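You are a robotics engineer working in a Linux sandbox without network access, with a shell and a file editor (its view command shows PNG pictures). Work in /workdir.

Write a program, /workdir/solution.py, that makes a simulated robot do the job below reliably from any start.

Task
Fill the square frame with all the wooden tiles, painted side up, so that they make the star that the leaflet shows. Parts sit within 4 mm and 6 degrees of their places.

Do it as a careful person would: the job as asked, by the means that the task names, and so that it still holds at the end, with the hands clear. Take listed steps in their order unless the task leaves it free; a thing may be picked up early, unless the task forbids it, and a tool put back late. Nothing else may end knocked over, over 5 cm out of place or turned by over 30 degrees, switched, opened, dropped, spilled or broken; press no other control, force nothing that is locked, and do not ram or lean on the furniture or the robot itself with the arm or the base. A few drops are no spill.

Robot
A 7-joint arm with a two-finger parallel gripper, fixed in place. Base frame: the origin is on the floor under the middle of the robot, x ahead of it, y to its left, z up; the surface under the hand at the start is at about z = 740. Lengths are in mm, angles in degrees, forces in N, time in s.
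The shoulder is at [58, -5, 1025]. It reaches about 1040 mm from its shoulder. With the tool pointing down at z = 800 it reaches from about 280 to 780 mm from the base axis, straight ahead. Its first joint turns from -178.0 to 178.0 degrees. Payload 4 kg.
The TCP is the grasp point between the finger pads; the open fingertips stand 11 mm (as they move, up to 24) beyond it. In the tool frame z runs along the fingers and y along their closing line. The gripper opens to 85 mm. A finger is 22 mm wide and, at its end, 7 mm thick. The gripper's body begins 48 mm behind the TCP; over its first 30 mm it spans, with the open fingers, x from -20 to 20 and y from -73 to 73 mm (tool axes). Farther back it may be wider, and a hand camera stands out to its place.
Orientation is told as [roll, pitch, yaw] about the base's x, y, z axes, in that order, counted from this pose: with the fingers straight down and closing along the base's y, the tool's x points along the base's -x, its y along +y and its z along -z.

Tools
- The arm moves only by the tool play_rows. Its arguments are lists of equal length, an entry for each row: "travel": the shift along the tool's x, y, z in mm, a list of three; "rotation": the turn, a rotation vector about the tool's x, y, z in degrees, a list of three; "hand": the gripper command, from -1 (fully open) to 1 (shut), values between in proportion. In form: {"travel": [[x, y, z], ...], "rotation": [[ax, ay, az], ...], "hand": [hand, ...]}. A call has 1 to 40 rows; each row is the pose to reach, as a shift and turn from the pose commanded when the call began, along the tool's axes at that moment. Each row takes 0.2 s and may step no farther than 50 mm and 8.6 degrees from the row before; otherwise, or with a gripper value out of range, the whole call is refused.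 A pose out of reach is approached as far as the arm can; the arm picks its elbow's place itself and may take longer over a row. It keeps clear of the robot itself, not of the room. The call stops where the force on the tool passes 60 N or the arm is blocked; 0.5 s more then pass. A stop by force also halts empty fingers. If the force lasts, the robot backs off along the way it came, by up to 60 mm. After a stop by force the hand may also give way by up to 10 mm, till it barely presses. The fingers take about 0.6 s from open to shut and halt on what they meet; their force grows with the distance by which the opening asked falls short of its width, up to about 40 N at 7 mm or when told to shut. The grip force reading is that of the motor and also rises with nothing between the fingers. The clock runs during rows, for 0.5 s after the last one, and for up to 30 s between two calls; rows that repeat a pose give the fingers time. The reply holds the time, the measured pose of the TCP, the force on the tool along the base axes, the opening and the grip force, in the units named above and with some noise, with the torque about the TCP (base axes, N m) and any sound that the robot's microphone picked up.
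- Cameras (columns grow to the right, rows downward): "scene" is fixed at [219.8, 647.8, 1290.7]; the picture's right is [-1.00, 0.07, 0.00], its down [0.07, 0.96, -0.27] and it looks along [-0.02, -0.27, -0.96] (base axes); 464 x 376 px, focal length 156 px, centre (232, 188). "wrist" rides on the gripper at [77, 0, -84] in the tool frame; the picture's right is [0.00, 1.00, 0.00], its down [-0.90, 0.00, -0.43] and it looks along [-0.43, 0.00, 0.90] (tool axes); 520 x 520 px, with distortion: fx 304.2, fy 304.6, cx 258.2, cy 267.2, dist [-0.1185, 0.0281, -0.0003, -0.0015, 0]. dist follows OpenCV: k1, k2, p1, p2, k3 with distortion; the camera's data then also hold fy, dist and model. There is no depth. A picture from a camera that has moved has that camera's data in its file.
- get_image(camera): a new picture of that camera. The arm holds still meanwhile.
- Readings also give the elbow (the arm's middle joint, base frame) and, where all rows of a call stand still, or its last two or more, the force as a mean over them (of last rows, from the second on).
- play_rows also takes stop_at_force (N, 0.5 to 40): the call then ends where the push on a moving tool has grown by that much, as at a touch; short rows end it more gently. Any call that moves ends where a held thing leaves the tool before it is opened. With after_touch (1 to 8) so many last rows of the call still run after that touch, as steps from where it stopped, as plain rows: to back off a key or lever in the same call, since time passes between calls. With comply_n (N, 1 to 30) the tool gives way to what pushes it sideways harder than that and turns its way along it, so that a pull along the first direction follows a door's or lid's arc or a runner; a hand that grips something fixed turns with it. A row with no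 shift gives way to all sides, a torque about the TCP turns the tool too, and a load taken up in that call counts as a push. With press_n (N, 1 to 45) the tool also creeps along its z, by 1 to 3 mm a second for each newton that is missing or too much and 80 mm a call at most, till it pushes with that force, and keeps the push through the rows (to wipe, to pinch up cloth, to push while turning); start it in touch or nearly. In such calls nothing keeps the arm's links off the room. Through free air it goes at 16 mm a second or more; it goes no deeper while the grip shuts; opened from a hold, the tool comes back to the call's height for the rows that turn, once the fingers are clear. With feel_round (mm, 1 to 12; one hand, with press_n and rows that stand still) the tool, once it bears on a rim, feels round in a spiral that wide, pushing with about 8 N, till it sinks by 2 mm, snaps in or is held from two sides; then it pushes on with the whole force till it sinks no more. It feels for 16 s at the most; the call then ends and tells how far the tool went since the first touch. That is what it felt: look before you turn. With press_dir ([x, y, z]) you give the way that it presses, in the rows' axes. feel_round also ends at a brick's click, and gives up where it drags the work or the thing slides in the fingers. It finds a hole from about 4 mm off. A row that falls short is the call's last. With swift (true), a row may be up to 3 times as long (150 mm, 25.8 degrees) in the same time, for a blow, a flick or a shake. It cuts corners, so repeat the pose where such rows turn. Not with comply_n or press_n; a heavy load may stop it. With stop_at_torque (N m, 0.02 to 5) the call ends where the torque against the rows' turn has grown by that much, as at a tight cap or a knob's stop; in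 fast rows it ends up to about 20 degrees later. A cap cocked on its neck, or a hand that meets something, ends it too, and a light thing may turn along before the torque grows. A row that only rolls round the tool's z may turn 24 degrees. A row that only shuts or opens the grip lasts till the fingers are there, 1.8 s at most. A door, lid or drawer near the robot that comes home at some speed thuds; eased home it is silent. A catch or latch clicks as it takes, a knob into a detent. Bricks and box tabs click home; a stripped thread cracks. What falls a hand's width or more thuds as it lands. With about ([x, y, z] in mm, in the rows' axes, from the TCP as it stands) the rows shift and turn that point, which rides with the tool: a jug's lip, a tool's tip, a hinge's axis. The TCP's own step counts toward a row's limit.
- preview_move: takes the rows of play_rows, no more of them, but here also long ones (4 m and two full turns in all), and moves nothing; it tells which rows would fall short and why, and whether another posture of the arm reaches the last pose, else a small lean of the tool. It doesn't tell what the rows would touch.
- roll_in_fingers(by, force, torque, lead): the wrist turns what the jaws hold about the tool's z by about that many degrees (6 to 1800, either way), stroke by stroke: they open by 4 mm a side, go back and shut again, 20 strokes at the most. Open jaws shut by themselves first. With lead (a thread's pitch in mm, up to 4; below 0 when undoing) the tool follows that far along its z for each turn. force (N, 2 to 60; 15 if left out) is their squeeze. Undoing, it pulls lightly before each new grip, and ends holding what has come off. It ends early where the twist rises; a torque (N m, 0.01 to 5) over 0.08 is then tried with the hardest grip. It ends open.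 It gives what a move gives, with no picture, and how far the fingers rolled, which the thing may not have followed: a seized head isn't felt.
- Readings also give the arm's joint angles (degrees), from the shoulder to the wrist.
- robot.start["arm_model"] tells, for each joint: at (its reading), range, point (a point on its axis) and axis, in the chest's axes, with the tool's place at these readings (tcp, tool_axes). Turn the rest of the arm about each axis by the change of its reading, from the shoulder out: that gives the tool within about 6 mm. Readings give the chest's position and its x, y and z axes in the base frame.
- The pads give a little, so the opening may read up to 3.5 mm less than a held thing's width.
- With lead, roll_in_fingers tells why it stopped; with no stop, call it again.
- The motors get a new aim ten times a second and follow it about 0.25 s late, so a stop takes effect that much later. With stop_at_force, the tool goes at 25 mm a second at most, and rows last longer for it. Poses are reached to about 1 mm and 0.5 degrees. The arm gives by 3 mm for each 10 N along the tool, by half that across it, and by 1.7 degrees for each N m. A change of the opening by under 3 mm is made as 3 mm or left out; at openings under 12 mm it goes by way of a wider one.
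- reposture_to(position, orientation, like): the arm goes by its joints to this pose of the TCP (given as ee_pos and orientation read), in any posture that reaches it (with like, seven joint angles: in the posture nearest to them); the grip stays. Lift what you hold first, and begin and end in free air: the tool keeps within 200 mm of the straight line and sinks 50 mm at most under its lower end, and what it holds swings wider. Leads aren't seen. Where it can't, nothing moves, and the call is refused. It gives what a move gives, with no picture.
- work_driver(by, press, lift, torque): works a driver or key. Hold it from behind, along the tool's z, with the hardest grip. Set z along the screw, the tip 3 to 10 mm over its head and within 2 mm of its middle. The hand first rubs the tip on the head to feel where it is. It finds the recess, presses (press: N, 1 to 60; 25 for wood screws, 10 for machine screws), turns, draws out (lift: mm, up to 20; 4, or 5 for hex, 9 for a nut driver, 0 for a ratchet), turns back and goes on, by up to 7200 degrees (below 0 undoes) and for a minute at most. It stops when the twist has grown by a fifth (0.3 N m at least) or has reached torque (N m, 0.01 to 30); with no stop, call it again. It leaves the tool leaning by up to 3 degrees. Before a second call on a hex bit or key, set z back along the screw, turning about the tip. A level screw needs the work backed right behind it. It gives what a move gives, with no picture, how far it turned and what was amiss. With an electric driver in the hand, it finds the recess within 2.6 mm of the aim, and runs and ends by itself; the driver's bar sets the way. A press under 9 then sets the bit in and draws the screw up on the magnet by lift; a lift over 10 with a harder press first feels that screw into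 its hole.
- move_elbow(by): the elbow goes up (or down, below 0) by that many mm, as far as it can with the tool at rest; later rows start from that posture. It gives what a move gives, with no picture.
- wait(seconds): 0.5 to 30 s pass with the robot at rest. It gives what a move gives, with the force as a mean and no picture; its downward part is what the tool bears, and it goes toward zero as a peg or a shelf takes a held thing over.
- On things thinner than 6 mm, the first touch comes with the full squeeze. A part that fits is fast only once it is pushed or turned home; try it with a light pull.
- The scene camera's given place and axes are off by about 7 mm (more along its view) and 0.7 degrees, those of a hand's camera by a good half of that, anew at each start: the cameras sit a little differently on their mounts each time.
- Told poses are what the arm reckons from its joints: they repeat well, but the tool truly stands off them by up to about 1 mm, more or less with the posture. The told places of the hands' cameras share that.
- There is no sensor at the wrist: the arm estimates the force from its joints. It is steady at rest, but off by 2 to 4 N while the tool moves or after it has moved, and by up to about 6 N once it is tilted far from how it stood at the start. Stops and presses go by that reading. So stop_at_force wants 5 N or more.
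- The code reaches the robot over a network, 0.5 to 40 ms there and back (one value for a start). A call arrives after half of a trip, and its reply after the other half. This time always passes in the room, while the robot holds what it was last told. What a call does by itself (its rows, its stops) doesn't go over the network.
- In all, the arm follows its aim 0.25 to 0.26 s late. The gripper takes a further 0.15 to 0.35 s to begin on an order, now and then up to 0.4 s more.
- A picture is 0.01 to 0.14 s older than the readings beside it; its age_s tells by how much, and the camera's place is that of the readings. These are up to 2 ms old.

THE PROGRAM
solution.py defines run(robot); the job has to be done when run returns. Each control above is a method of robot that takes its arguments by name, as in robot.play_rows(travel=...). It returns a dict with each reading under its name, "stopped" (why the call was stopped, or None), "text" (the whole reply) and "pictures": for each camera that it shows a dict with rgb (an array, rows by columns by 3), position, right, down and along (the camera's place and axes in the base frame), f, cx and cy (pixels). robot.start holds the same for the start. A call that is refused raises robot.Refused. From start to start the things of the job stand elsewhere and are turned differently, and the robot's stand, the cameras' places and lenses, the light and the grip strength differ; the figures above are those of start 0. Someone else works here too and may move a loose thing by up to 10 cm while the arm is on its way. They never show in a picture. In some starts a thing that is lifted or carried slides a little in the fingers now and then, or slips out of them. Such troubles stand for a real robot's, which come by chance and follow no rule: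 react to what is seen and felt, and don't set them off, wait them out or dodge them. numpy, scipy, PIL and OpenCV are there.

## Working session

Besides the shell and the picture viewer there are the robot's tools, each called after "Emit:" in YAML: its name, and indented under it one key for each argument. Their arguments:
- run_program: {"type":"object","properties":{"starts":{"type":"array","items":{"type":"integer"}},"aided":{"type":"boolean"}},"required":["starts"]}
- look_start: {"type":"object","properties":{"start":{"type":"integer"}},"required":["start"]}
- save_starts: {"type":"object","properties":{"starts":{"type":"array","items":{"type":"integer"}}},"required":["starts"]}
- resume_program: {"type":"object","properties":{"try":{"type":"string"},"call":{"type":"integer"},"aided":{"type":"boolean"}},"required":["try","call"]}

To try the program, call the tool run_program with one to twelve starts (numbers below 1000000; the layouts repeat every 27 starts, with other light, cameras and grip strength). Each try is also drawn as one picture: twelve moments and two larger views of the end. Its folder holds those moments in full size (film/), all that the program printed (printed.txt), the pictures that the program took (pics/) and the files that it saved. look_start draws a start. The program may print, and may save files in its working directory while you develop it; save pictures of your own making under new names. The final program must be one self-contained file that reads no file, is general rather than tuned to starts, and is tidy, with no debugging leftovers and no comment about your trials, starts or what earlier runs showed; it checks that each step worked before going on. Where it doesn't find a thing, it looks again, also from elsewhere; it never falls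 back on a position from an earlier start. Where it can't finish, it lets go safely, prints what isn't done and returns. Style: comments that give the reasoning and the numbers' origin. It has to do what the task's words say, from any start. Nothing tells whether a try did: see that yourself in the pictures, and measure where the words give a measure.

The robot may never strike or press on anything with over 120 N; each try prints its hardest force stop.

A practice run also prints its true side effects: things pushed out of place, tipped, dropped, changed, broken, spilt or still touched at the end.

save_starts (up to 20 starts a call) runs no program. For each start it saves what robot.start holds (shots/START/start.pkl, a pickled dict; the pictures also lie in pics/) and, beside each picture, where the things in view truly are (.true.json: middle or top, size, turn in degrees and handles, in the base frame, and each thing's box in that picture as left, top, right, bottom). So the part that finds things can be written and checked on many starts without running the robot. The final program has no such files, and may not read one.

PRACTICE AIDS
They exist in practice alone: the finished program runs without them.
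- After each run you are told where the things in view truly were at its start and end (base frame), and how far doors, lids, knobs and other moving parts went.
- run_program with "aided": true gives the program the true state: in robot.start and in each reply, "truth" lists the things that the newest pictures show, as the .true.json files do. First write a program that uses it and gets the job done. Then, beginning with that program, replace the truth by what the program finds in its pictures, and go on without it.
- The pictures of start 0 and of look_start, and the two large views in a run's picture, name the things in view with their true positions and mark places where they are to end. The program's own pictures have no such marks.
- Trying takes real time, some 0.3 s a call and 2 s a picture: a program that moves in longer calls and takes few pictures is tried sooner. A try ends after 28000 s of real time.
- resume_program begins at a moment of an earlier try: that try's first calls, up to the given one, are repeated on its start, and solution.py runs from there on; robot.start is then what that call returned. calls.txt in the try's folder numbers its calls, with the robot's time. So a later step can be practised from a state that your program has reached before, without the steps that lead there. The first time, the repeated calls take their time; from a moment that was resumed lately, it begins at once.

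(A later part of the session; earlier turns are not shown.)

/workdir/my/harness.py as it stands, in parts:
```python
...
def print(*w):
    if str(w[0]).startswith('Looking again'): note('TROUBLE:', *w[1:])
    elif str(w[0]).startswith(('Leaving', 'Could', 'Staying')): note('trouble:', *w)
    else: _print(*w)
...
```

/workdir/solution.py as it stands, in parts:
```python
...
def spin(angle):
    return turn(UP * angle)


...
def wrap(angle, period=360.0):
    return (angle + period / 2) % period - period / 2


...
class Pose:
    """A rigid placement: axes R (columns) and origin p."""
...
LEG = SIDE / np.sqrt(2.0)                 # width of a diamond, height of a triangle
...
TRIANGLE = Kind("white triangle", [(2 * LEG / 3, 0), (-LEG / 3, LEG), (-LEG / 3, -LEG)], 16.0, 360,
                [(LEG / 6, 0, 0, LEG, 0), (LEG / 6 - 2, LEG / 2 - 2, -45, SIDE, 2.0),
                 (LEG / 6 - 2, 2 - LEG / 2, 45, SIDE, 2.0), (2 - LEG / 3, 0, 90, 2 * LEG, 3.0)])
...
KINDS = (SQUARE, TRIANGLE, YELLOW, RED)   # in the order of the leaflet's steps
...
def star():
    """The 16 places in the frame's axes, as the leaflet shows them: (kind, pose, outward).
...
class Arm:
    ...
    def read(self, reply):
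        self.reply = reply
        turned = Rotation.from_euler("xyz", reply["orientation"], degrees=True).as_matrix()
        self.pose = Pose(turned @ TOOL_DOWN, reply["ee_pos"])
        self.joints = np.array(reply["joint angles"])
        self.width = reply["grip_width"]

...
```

View /tmp/a.png

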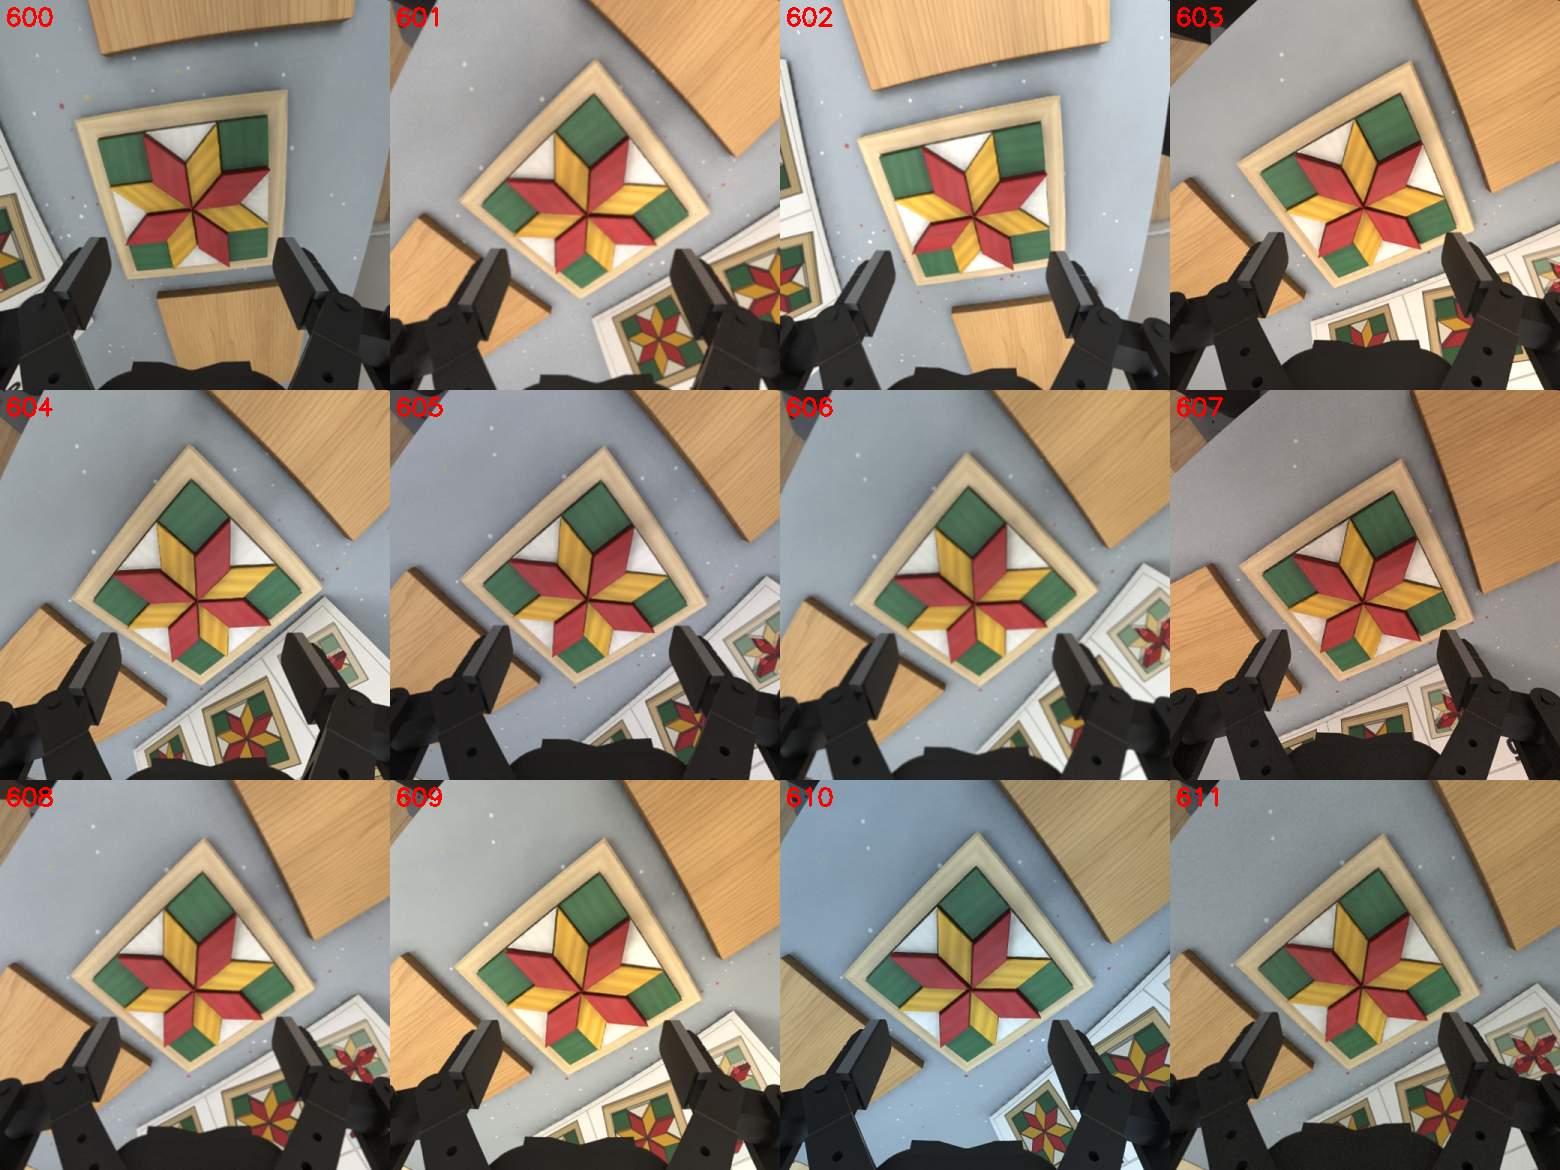

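View /workdir/runs/037_start610/film.png

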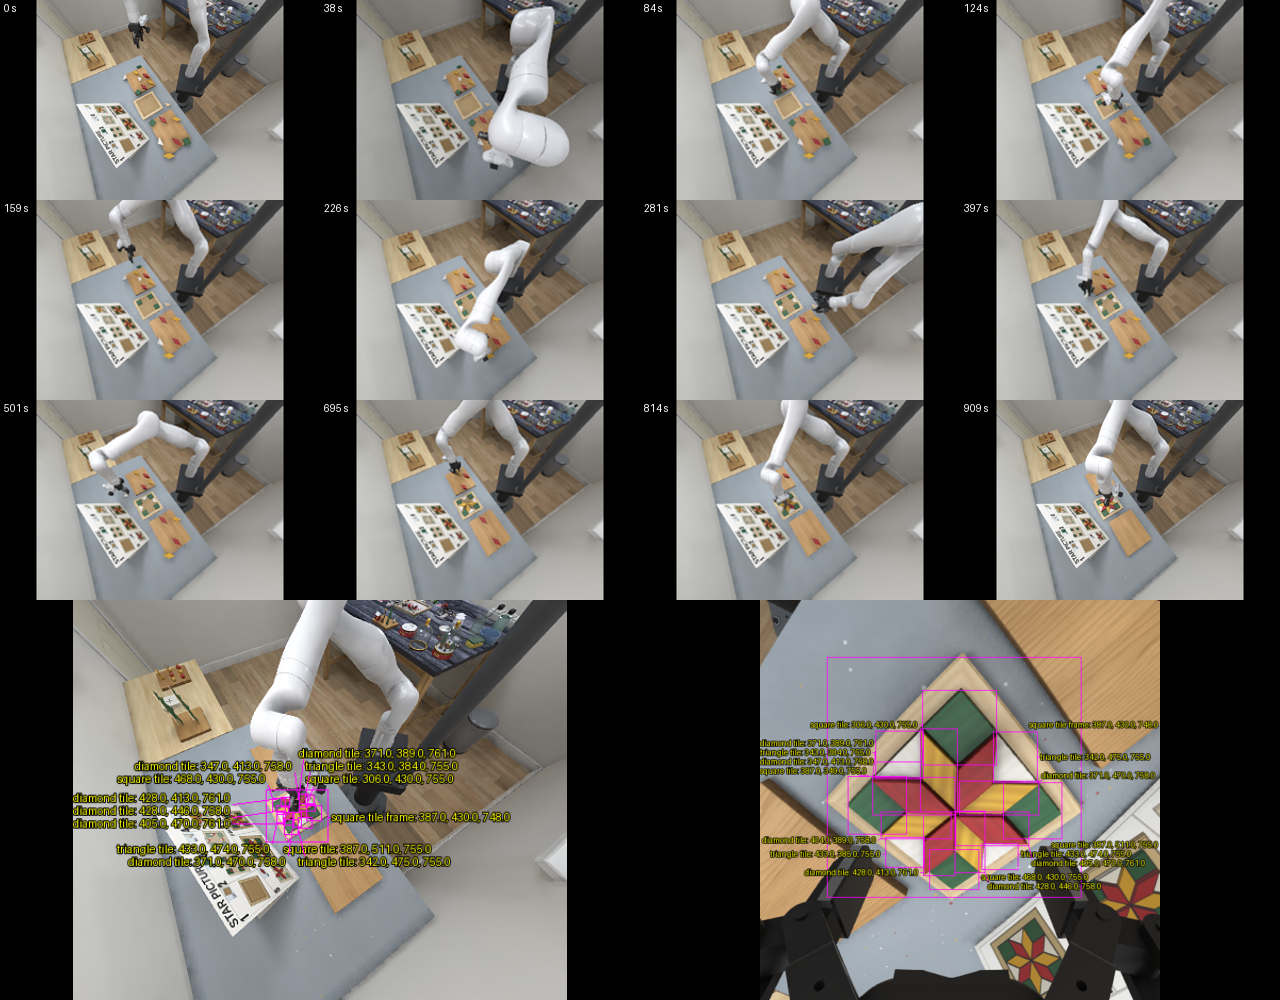

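```bash
cd /workdir && cat > /tmp/j.py <<'EOF'
exec(open('/workdir/my/data.py').read())
D={600:"458 430 -45|377 430 -135,539 430 -45,458 511 45,459 349 135|413 475 135,504 385 -45,503 474 45,414 385 -135|442 471 -89,417 413 0,499 446 0,475 390 -90|442 390 -135,418 447 -45,475 470 46",
601:"456 434 -51|536 426 -50,463 514 -141,448 353 -51,375 441 -51|505 475 39,496 384 -50,415 483 129,406 393 -140|414 421 -5,442 476 84,498 447 -6,469 392 85|477 472 39,417 454 -51,435 395 39",
602:"434 373 -44|436 292 46,515 375 -44,432 454 -43,354 371 46|478 419 46,390 328 -134,388 418 136,480 328 -44|417 413 -88,474 390 1,452 332 91,395 356 1|450 414 -133,393 390 -44,419 332 46",
603:"291 431 -50|372 424 130,298 512 -50,284 351 -50,211 438 -50|340 472 40,332 383 -50,251 481 130,242 390 -140|279 473 -95,305 389 -95,333 445 -4,249 418 175|272 393 -140,330 412 -50,312 470 41",
604:"493 465 -45|413 465 135,574 465 135,493 384 -45,493 546 135|448 420 -135,539 420 -45,539 510 45,448 510 135|534 482 0,477 506 -90,453 448 0,510 424 -90|476 424 45,453 481 -45,510 505 -135",
605:"423 536 -45|423 456 135,423 617 135,504 536 45,343 536 -135|378 582 135,468 491 -45,468 581 45,378 491 -135|382 519 0,463 553 -180,440 496 -90,406 576 -90|406 496 -135,440 577 -134,463 520 -45",
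606:"458 430 -45|458 510 -45,539 430 -45,458 349 -135,377 430 -135|503 475 45,412 385 -135,503 384 -45,413 475 135|475 389 -91,498 446 -179,441 470 -90,417 413 180|441 389 -135,498 413 -44,475 470 45",
607:"301 496 -45|221 496 -134,301 577 45,382 497 -45,301 416 45|256 541 135,346 451 -45,347 541 45,256 451 -135|285 537 -89,261 479 0,342 513 -180,318 456 89|285 456 -135,261 513 -45,318 536 -135",
608:"352 395 -45|352 314 -45,433 394 45,272 395 45,352 475 -45|307 349 -135,307 440 135,398 439 45,397 349 -45|369 354 90,336 435 -90,312 378 0,393 411 1|336 354 -135,312 411 135,370 435 -134",
609:"352 465 -45|271 466 -135,352 546 -134,352 385 -45,433 465 135|307 420 -135,398 510 45,307 511 135,398 420 -45|336 505 -89,393 482 1,312 449 0,369 424 -90|370 506 -134,392 449 -45,336 426 46",
610:"387 430 -45|387 349 135,306 430 135,387 511 -45,468 430 -45|433 385 -45,343 384 -135,433 474 45,342 475 136|347 413 -179,428 446 -179,371 470 -89,404 389 -90|371 389 -135,428 413 -45,405 470 46",
611:"352 465 -45|433 465 -45,352 385 -135,353 546 -45,272 465 -135|307 420 -135,307 511 135,398 510 45,397 420 -45|336 506 -90,393 482 0,311 449 180,369 424 -90|335 424 -135,312 482 -45,392 448 -45"}
for s,t in D.items():
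    g=[[list(map(float,x.split())) for x in p.split(',')] for p in t.split('|')]; f=g[0][0]; F=Pose(spin(f[2]),[f[0],f[1],0]); out=[]
    for kind,tl in zip(KINDS,g[1:]):
        P=[F@pose for k,pose,_ in star() if k is kind]
        # the told middle is that of the tile's box: a triangle's lies LEG/6 toward its apex
        C=[q([LEG/6*(kind is TRIANGLE),0,0])[:2] for q in P]; d=[];a=[]
        for x,y,w in tl:
            i=np.argmin([np.hypot(*(c-[x,y])) for c in C]); d.append(np.hypot(*(C[i]-[x,y]))); a.append(abs(wrap(w-f[2],45.)))
        out.append('%s %.1f mm %.0f deg'%(kind.name.split()[0],max(d),max(a)))
    print(s,' | '.join(out))
im=cv2.imread('/workdir/runs/037_start604/pics/498_wrist.png')
cv2.imwrite('/tmp/a.png',np.hstack([cv2.resize(im[60:400,90:430],(600,600),interpolation=cv2.INTER_CUBIC),cv2.resize(im[380:520,240:380],(600,600),interpolation=cv2.INTER_CUBIC)]))
EOF
python3 /tmp/j.py; cmp solution.py runs/037_start611/solution.py && echo same
```

```text
600 green 2.7 mm 0 deg | white 2.2 mm 0 deg | yellow 1.9 mm 1 deg | red 1.0 mm 1 deg
601 green 3.1 mm 1 deg | white 2.4 mm 1 deg | yellow 2.3 mm 1 deg | red 1.8 mm 0 deg
602 green 2.6 mm 1 deg | white 2.1 mm 0 deg | yellow 2.3 mm 1 deg | red 2.0 mm 1 deg
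603 green 2.8 mm 0 deg | white 2.3 mm 0 deg | yellow 1.9 mm 1 deg | red 1.9 mm 1 deg
604 green 2.5 mm 0 deg | white 2.2 mm 0 deg | yellow 1.9 mm 0 deg | red 1.9 mm 0 deg
605 green 2.5 mm 0 deg | white 2.2 mm 0 deg | yellow 1.9 mm 0 deg | red 1.9 mm 1 deg
606 green 2.5 mm 0 deg | white 2.2 mm 0 deg | yellow 1.9 mm 1 deg | red 1.9 mm 1 deg
607 green 2.7 mm 1 deg | white 2.2 mm 0 deg | yellow 1.9 mm 1 deg | red 1.0 mm 0 deg
608 green 2.7 mm 0 deg | white 2.2 mm 0 deg | yellow 1.9 mm 1 deg | red 1.9 mm 1 deg
609 green 2.7 mm 1 deg | white 2.2 mm 0 deg | yellow 1.9 mm 1 deg | red 2.5 mm 1 deg
610 green 2.5 mm 0 deg | white 2.2 mm 1 deg | yellow 1.9 mm 1 deg | red 1.9 mm 1 deg
611 green 2.7 mm 0 deg | white 2.2 mm 0 deg | yellow 1.9 mm 0 deg | red 1.9 mm 0 deg
same
```

View /tmp/a.png

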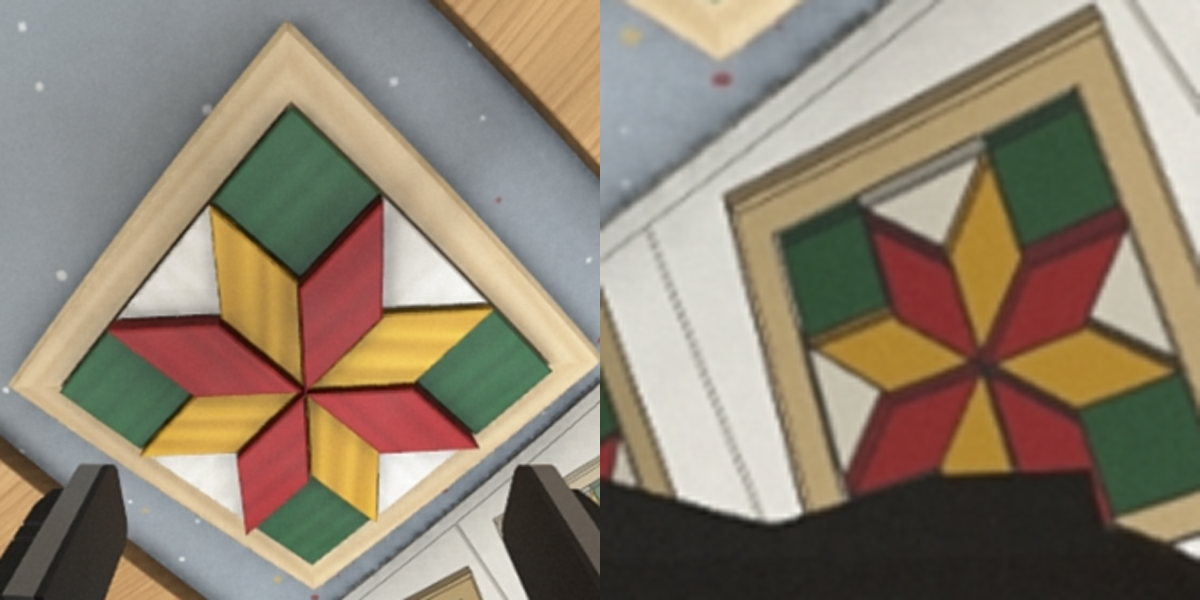

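Emit:
run_program:
  starts: [612,613,614,615,616,617,618,619]

```text
start 612: the program ran to its end; ended at 806 s after 423 calls; force stops 0; side effects: none; picture: runs/038_start612/film.png
truly, at the start (base frame, mm): square tile frame middle [330.0, 470.0, 748.0], turned 47.0 degrees; square tile middle [-13.0, 645.0, 764.0], turned -41.0 degrees; square tile middle [251.0, 619.0, 764.0], turned -47.0 degrees; square tile middle [565.0, 90.0, 760.0], turned -12.0 degrees; square tile middle [502.0, 367.0, 764.0], turned -42.0 degrees; triangle tile middle [127.0, 499.0, 764.0], turned -90.0 degrees; triangle tile middle [101.0, 639.0, 764.0], turned 50.0 degrees; triangle tile middle [509.0, 246.0, 764.0], turned 43.0 degrees; triangle tile middle [653.0, 233.0, 764.0], turned -45.0 degrees; diamond tile middle [193.0, 757.0, 759.0], turned -147.0 degrees; diamond tile middle [79.0, 758.0, 766.0], turned -39.0 degrees; diamond tile middle [396.0, 266.0, 766.0], turned -50.0 degrees; diamond tile middle [576.0, 183.0, 766.0], turned -50.0 degrees; diamond tile middle [33.0, 701.0, 769.0], turned -43.0 degrees; diamond tile middle [176.0, 586.0, 769.0], turned -43.0 degrees; diamond tile middle [469.0, 138.0, 769.0], turned 128.0 degrees
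truly, at the end (base frame, mm): square tile frame middle [330.0, 470.0, 748.0], turned 47.0 degrees; square tile middle [410.0, 473.0, 755.0], turned -43.0 degrees; square tile middle [250.0, 467.0, 755.0], turned -42.0 degrees; square tile middle [326.0, 551.0, 755.0], turned 47.0 degrees; square tile middle [333.0, 389.0, 755.0], turned -43.0 degrees; triangle tile middle [283.0, 514.0, 755.0], turned 137.0 degrees; triangle tile middle [374.0, 516.0, 755.0], turned 47.0 degrees; triangle tile middle [377.0, 427.0, 755.0], turned -43.0 degrees; triangle tile middle [286.0, 423.0, 755.0], turned -133.0 degrees; diamond tile middle [370.0, 488.0, 758.0], turned -178.0 degrees; diamond tile middle [290.0, 452.0, 758.0], turned 3.0 degrees; diamond tile middle [348.0, 430.0, 758.0], turned -88.0 degrees; diamond tile middle [312.0, 510.0, 758.0], turned -87.0 degrees; diamond tile middle [314.0, 429.0, 761.0], turned -134.0 degrees; diamond tile middle [289.0, 485.0, 761.0], turned -43.0 degrees; diamond tile middle [346.0, 511.0, 761.0], turned 47.0 degrees
Looking again: the tile has slipped out
Looking again: the tile has slipped out
Looking again: the tile has slipped out
The star is complete.

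start 613: the program ran to its end; ended at 827 s after 452 calls; force stops 0; side effects: none; picture: runs/038_start613/film.png
truly, at the start (base frame, mm): square tile frame middle [437.0, 469.0, 748.0], turned -50.0 degrees; square tile middle [33.0, 634.0, 764.0], turned -106.0 degrees; square tile middle [346.0, 606.0, 764.0], turned -52.0 degrees; square tile middle [609.0, 88.0, 764.0], turned -119.0 degrees; square tile middle [579.0, 356.0, 764.0], turned -41.0 degrees; triangle tile middle [197.0, 453.0, 748.0], turned 48.0 degrees; triangle tile middle [185.0, 634.0, 764.0], turned 46.0 degrees; triangle tile middle [589.0, 235.0, 764.0], turned 44.0 degrees; triangle tile middle [737.0, 231.0, 764.0], turned 103.0 degrees; diamond tile middle [140.0, 584.0, 766.0], turned -47.0 degrees; diamond tile middle [170.0, 754.0, 766.0], turned -42.0 degrees; diamond tile middle [401.0, 256.0, 758.0], turned -87.0 degrees; diamond tile middle [658.0, 174.0, 766.0], turned -48.0 degrees; diamond tile middle [121.0, 700.0, 769.0], turned -46.0 degrees; diamond tile middle [258.0, 577.0, 769.0], turned -46.0 degrees; diamond tile middle [541.0, 187.0, 769.0], turned -41.0 degrees
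truly, at the end (base frame, mm): square tile frame middle [441.0, 469.0, 748.0], turned -51.0 degrees; square tile middle [433.0, 389.0, 755.0], turned -141.0 degrees; square tile middle [449.0, 550.0, 755.0], turned -51.0 degrees; square tile middle [361.0, 478.0, 755.0], turned -141.0 degrees; square tile middle [521.0, 461.0, 755.0], turned -51.0 degrees; triangle tile middle [391.0, 429.0, 755.0], turned -141.0 degrees; triangle tile middle [482.0, 420.0, 755.0], turned -51.0 degrees; triangle tile middle [492.0, 509.0, 755.0], turned 39.0 degrees; triangle tile middle [401.0, 519.0, 755.0], turned 129.0 degrees; diamond tile middle [399.0, 458.0, 758.0], turned -5.0 degrees; diamond tile middle [428.0, 511.0, 758.0], turned -96.0 degrees; diamond tile middle [453.0, 427.0, 758.0], turned -96.0 degrees; diamond tile middle [484.0, 481.0, 758.0], turned -6.0 degrees; diamond tile middle [462.0, 508.0, 761.0], turned 40.0 degrees; diamond tile middle [402.0, 491.0, 761.0], turned -50.0 degrees; diamond tile middle [420.0, 431.0, 761.0], turned 40.0 degrees
Looking again: the tile has slipped out
Looking again: the tile has slipped out
Looking again: the tile has slipped out
Looking again: the tile has slipped out
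The star is complete.

start 614: the program ran to its end; ended at 841 s after 452 calls; force stops 0; side effects: none; picture: runs/038_start614/film.png
truly, at the start (base frame, mm): square tile frame middle [358.0, 538.0, 748.0], turned -42.0 degrees; square tile middle [-62.0, 717.0, 761.0], turned 175.0 degrees; square tile middle [236.0, 685.0, 764.0], turned -39.0 degrees; square tile middle [534.0, 199.0, 764.0], turned -45.0 degrees; square tile middle [532.0, 428.0, 764.0], turned -49.0 degrees; triangle tile middle [139.0, 546.0, 764.0], turned 30.0 degrees; triangle tile middle [116.0, 696.0, 764.0], turned 43.0 degrees; triangle tile middle [512.0, 311.0, 764.0], turned 46.0 degrees; triangle tile middle [681.0, 251.0, 752.0], turned 9.0 degrees; diamond tile middle [63.0, 631.0, 766.0], turned -105.0 degrees; diamond tile middle [108.0, 817.0, 766.0], turned -46.0 degrees; diamond tile middle [334.0, 355.0, 756.0], turned -134.0 degrees; diamond tile middle [583.0, 253.0, 766.0], turned -46.0 degrees; diamond tile middle [56.0, 766.0, 769.0], turned -50.0 degrees; diamond tile middle [184.0, 634.0, 769.0], turned -50.0 degrees; diamond tile middle [466.0, 261.0, 769.0], turned -38.0 degrees
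truly, at the end (base frame, mm): square tile frame middle [358.0, 539.0, 748.0], turned -42.0 degrees; square tile middle [277.0, 535.0, 755.0], turned 138.0 degrees; square tile middle [439.0, 542.0, 755.0], turned -42.0 degrees; square tile middle [355.0, 619.0, 755.0], turned -42.0 degrees; square tile middle [362.0, 458.0, 755.0], turned -43.0 degrees; triangle tile middle [401.0, 586.0, 755.0], turned 48.0 degrees; triangle tile middle [405.0, 496.0, 755.0], turned -42.0 degrees; triangle tile middle [311.0, 581.0, 755.0], turned 138.0 degrees; triangle tile middle [315.0, 491.0, 755.0], turned -132.0 degrees; diamond tile middle [340.0, 579.0, 758.0], turned -86.0 degrees; diamond tile middle [398.0, 557.0, 758.0], turned 3.0 degrees; diamond tile middle [318.0, 519.0, 758.0], turned -177.0 degrees; diamond tile middle [377.0, 499.0, 758.0], turned -87.0 degrees; diamond tile middle [343.0, 497.0, 761.0], turned -133.0 degrees; diamond tile middle [316.0, 553.0, 761.0], turned -42.0 degrees; diamond tile middle [373.0, 579.0, 761.0], turned 48.0 degrees
Looking again: the tile has slipped out
The star is complete.

start 615: the program ran to its end; ended at 916 s after 483 calls; force stops 0; side effects: none; picture: runs/038_start615/film.png
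truly, at the start (base frame, mm): square tile frame middle [562.0, 188.0, 748.0], turned -81.0 degrees; square tile middle [422.0, 585.0, 764.0], turned -52.0 degrees; square tile middle [616.0, 350.0, 764.0], turned -69.0 degrees; square tile middle [469.0, -241.0, 764.0], turned -85.0 degrees; square tile middle [601.0, -55.0, 764.0], turned 42.0 degrees; triangle tile middle [466.0, 376.0, 764.0], turned 12.0 degrees; triangle tile middle [666.0, 473.0, 756.0], turned -9.0 degrees; triangle tile middle [523.0, -141.0, 764.0], turned 7.0 degrees; triangle tile middle [608.0, -222.0, 764.0], turned 6.0 degrees; diamond tile middle [393.0, 470.0, 756.0], turned -92.0 degrees; diamond tile middle [594.0, 577.0, 766.0], turned -83.0 degrees; diamond tile middle [416.0, -6.0, 764.0], turned -86.0 degrees; diamond tile middle [541.0, -232.0, 766.0], turned -86.0 degrees; diamond tile middle [522.0, 568.0, 769.0], turned -87.0 degrees; diamond tile middle [544.0, 386.0, 769.0], turned -87.0 degrees; diamond tile middle [456.0, -150.0, 769.0], turned -78.0 degrees
truly, at the end (base frame, mm): square tile frame middle [562.0, 188.0, 748.0], turned -81.0 degrees; square tile middle [610.0, 254.0, 755.0], turned -81.0 degrees; square tile middle [627.0, 141.0, 755.0], turned -81.0 degrees; square tile middle [515.0, 123.0, 755.0], turned -81.0 degrees; square tile middle [497.0, 236.0, 755.0], turned 9.0 degrees; triangle tile middle [626.0, 198.0, 755.0], turned 9.0 degrees; triangle tile middle [499.0, 179.0, 755.0], turned -171.0 degrees; triangle tile middle [553.0, 252.0, 755.0], turned 99.0 degrees; triangle tile middle [572.0, 125.0, 755.0], turned -81.0 degrees; diamond tile middle [604.0, 178.0, 758.0], turned -36.0 degrees; diamond tile middle [520.0, 199.0,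 758.0], turned -36.0 degrees; diamond tile middle [573.0, 231.0, 758.0], turned -126.0 degrees; diamond tile middle [552.0, 145.0, 758.0], turned -126.0 degrees; diamond tile middle [525.0, 166.0, 761.0], turned -171.0 degrees; diamond tile middle [539.0, 225.0, 761.0], turned -80.0 degrees; diamond tile middle [599.0, 211.0, 761.0], turned 9.0 degrees
Looking again: something new lies by the white triangle
Looking again: the tile has slipped out
The star is complete.

start 616: the program ran to its end; ended at 796 s after 429 calls; force stops 0; side effects: none; picture: runs/038_start616/film.png
truly, at the start (base frame, mm): square tile frame middle [431.0, 475.0, 748.0], turned 37.0 degrees; square tile middle [22.0, 660.0, 764.0], turned 136.0 degrees; square tile middle [332.0, 612.0, 764.0], turned 149.0 degrees; square tile middle [606.0, 122.0, 764.0], turned -48.0 degrees; square tile middle [579.0, 356.0, 764.0], turned -41.0 degrees; triangle tile middle [178.0, 496.0, 764.0], turned 172.0 degrees; triangle tile middle [242.0, 689.0, 764.0], turned 155.0 degrees; triangle tile middle [589.0, 235.0, 764.0], turned 44.0 degrees; triangle tile middle [754.0, 188.0, 760.0], turned -86.0 degrees; diamond tile middle [131.0, 577.0, 766.0], turned -54.0 degrees; diamond tile middle [162.0, 816.0, 758.0], turned 25.0 degrees; diamond tile middle [414.0, 285.0, 761.0], turned 90.0 degrees; diamond tile middle [658.0, 174.0, 766.0], turned -48.0 degrees; diamond tile middle [124.0, 694.0, 769.0], turned -53.0 degrees; diamond tile middle [246.0, 557.0, 769.0], turned -53.0 degrees; diamond tile middle [481.0, 198.0, 769.0], turned -111.0 degrees
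truly, at the end (base frame, mm): square tile frame middle [431.0, 475.0, 748.0], turned 37.0 degrees; square tile middle [420.0, 396.0, 755.0], turned 127.0 degrees; square tile middle [352.0, 486.0, 755.0], turned 127.0 degrees; square tile middle [443.0, 555.0, 755.0], turned -53.0 degrees; square tile middle [511.0, 464.0, 755.0], turned -53.0 degrees; triangle tile middle [393.0, 526.0, 755.0], turned 127.0 degrees; triangle tile middle [380.0, 437.0, 755.0], turned -143.0 degrees; triangle tile middle [483.0, 514.0, 755.0], turned 37.0 degrees; triangle tile middle [470.0, 424.0, 755.0], turned -53.0 degrees; diamond tile middle [442.0, 432.0, 758.0], turned -98.0 degrees; diamond tile middle [389.0, 464.0, 758.0], turned -8.0 degrees; diamond tile middle [421.0, 517.0, 758.0], turned 82.0 degrees; diamond tile middle [474.0, 486.0, 758.0], turned -8.0 degrees; diamond tile middle [409.0, 438.0, 761.0], turned 37.0 degrees; diamond tile middle [394.0, 497.0, 761.0], turned -53.0 degrees; diamond tile middle [454.0, 513.0, 761.0], turned -143.0 degrees
Looking again: the fingers did not close on the green square as they should
Looking again: the tile has slipped out
Looking again: the tile has slipped out
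The star is complete.

start 617: the program ran to its end; ended at 867 s after 465 calls; force stops 0; side effects: none; picture: runs/038_start617/film.png
truly, at the start (base frame, mm): square tile frame middle [428.0, 465.0, 748.0], turned -128.0 degrees; square tile middle [6.0, 655.0, 758.0], turned -101.0 degrees; square tile middle [248.0, 517.0, 764.0], turned -145.0 degrees; square tile middle [612.0, 64.0, 764.0], turned -168.0 degrees; square tile middle [596.0, 311.0, 764.0], turned 65.0 degrees; triangle tile middle [189.0, 541.0, 764.0], turned -36.0 degrees; triangle tile middle [285.0, 756.0, 748.0], turned 112.0 degrees; triangle tile middle [574.0, 212.0, 764.0], turned 46.0 degrees; triangle tile middle [750.0, 234.0, 752.0], turned -6.0 degrees; diamond tile middle [117.0, 560.0, 764.0], turned -160.0 degrees; diamond tile middle [182.0, 779.0, 766.0], turned -140.0 degrees; diamond tile middle [367.0, 265.0, 756.0], turned 45.0 degrees; diamond tile middle [645.0, 153.0, 766.0], turned -46.0 degrees; diamond tile middle [101.0, 703.0, 769.0], turned 44.0 degrees; diamond tile middle [266.0, 587.0, 769.0], turned -46.0 degrees; diamond tile middle [528.0, 163.0, 769.0], turned -39.0 degrees
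truly, at the end (base frame, mm): square tile frame middle [428.0, 466.0, 748.0], turned -128.0 degrees; square tile middle [348.0, 456.0, 755.0], turned -128.0 degrees; square tile middle [418.0, 546.0, 755.0], turned -128.0 degrees; square tile middle [508.0, 476.0, 755.0], turned -128.0 degrees; square tile middle [438.0, 385.0, 755.0], turned 52.0 degrees; triangle tile middle [479.0, 426.0, 755.0], turned -38.0 degrees; triangle tile middle [377.0, 505.0, 755.0], turned 142.0 degrees; triangle tile middle [468.0, 516.0, 755.0], turned 52.0 degrees; triangle tile middle [389.0, 416.0, 755.0], turned -129.0 degrees; diamond tile middle [467.0, 487.0, 758.0], turned -173.0 degrees; diamond tile middle [390.0, 444.0, 758.0], turned -173.0 degrees; diamond tile middle [407.0, 503.0, 758.0], turned -83.0 degrees; diamond tile middle [450.0, 427.0, 758.0], turned -82.0 degrees; diamond tile middle [417.0, 423.0, 761.0], turned 52.0 degrees; diamond tile middle [470.0, 454.0, 761.0], turned -38.0 degrees; diamond tile middle [441.0, 508.0, 761.0], turned -128.0 degrees
Looking again: the tile has slipped out
Looking again: the tile has slipped out
The star is complete.

start 618: the program ran to its end; ended at 719 s after 375 calls; force stops 0; side effects: none; picture: runs/038_start618/film.png
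truly, at the start (base frame, mm): square tile frame middle [401.0, 447.0, 748.0], turned -140.0 degrees; square tile middle [-13.0, 607.0, 761.0], turned -171.0 degrees; square tile middle [312.0, 586.0, 764.0], turned 15.0 degrees; square tile middle [561.0, 100.0, 764.0], turned 34.0 degrees; square tile middle [507.0, 333.0, 764.0], turned -121.0 degrees; triangle tile middle [153.0, 438.0, 761.0], turned -53.0 degrees; triangle tile middle [80.0, 539.0, 764.0], turned -15.0 degrees; triangle tile middle [534.0, 206.0, 764.0], turned -25.0 degrees; triangle tile middle [715.0, 197.0, 764.0], turned 171.0 degrees; diamond tile middle [254.0, 721.0, 756.0], turned 108.0 degrees; diamond tile middle [151.0, 762.0, 766.0], turned 43.0 degrees; diamond tile middle [404.0, 179.0, 764.0], turned -158.0 degrees; diamond tile middle [639.0, 139.0, 766.0], turned -43.0 degrees; diamond tile middle [91.0, 669.0, 769.0], turned -50.0 degrees; diamond tile middle [221.0, 538.0, 769.0], turned -49.0 degrees; diamond tile middle [457.0, 125.0, 765.0], turned -136.0 degrees
truly, at the end (base frame, mm): square tile frame middle [401.0, 447.0, 748.0], turned -140.0 degrees; square tile middle [409.0, 527.0, 755.0], turned -140.0 degrees; square tile middle [481.0, 439.0, 755.0], turned 40.0 degrees; square tile middle [394.0, 366.0, 755.0], turned 40.0 degrees; square tile middle [321.0, 455.0, 755.0], turned -140.0 degrees; triangle tile middle [352.0, 407.0, 755.0], turned -140.0 degrees; triangle tile middle [451.0, 487.0, 755.0], turned 40.0 degrees; triangle tile middle [442.0, 397.0, 755.0], turned -50.0 degrees; triangle tile middle [361.0, 496.0, 755.0], turned 129.0 degrees; diamond tile middle [414.0, 404.0, 758.0], turned 85.0 degrees; diamond tile middle [443.0,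 459.0, 758.0], turned -5.0 degrees; diamond tile middle [389.0, 488.0, 758.0], turned -95.0 degrees; diamond tile middle [359.0, 434.0, 758.0], turned -5.0 degrees; diamond tile middle [422.0, 486.0, 761.0], turned 40.0 degrees; diamond tile middle [363.0, 467.0, 761.0], turned -50.0 degrees; diamond tile middle [381.0, 407.0, 761.0], turned -141.0 degrees
Looking again: the arm did not get there: stopped in row 5: the arm was blocked (arm near the robot's body); the commanded pose is now the measured one
Looking again: the fingers did not close on the red diamond as they should
The star is complete.

start 619: the program ran to its end; ended at 793 s after 425 calls; force stops 0; side effects: none; picture: runs/038_start619/film.png
truly, at the start (base frame, mm): square tile frame middle [324.0, 441.0, 748.0], turned -43.0 degrees; square tile middle [-60.0, 616.0, 764.0], turned 80.0 degrees; square tile middle [211.0, 586.0, 764.0], turned -37.0 degrees; square tile middle [486.0, 49.0, 764.0], turned 101.0 degrees; square tile middle [458.0, 356.0, 764.0], turned -25.0 degrees; triangle tile middle [80.0, 426.0, 752.0], turned -68.0 degrees; triangle tile middle [193.0, 685.0, 756.0], turned 51.0 degrees; triangle tile middle [476.0, 196.0, 764.0], turned 45.0 degrees; triangle tile middle [668.0, 163.0, 748.0], turned 14.0 degrees; diamond tile middle [44.0, 544.0, 766.0], turned -49.0 degrees; diamond tile middle [49.0, 796.0, 756.0], turned -147.0 degrees; diamond tile middle [312.0, 226.0, 766.0], turned -168.0 degrees; diamond tile middle [546.0, 136.0, 766.0], turned -47.0 degrees; diamond tile middle [27.0, 660.0, 769.0], turned -48.0 degrees; diamond tile middle [161.0, 534.0, 769.0], turned -48.0 degrees; diamond tile middle [383.0, 128.0, 767.0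], turned 30.0 degrees
truly, at the end (base frame, mm): square tile frame middle [323.0, 441.0, 748.0], turned -43.0 degrees; square tile middle [243.0, 439.0, 755.0], turned 47.0 degrees; square tile middle [326.0, 361.0, 755.0], turned -43.0 degrees; square tile middle [404.0, 444.0, 755.0], turned 137.0 degrees; square tile middle [321.0, 522.0, 755.0], turned -43.0 degrees; triangle tile middle [279.0, 395.0, 755.0], turned -133.0 degrees; triangle tile middle [277.0, 485.0, 755.0], turned 137.0 degrees; triangle tile middle [367.0, 488.0, 755.0], turned 47.0 degrees; triangle tile middle [371.0, 398.0, 755.0], turned -43.0 degrees; diamond tile middle [305.0, 481.0, 758.0], turned -88.0 degrees; diamond tile middle [283.0, 423.0, 758.0], turned 2.0 degrees; diamond tile middle [363.0, 460.0, 758.0], turned -178.0 degrees; diamond tile middle [341.0, 402.0, 758.0], turned -87.0 degrees; diamond tile middle [307.0, 400.0, 761.0], turned -133.0 degrees; diamond tile middle [283.0, 457.0, 761.0], turned -43.0 degrees; diamond tile middle [340.0, 482.0, 761.0], turned 47.0 degrees
Looking again: the fingers did not close on the yellow diamond as they should
The star is complete.
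```

```bash
cd /workdir && f=runs/038_start618/calls.txt; wc -l $f; grep -n -i -B3 -A3 'block' $f | cut -c1-260 | head -20; head -3 $f | cut -c1-200; cat runs/038_start618/printed.txt
```

```text
375 runs/038_start618/calls.txt
1 0.0 s get_image
2 11.0 s play_rows
3 11.0 s get_image
Looking again: the arm did not get there: stopped in row 5: the arm was blocked (arm near the robot's body); the commanded pose is now the measured one
Looking again: the fingers did not close on the red diamond as they should
The star is complete.
```

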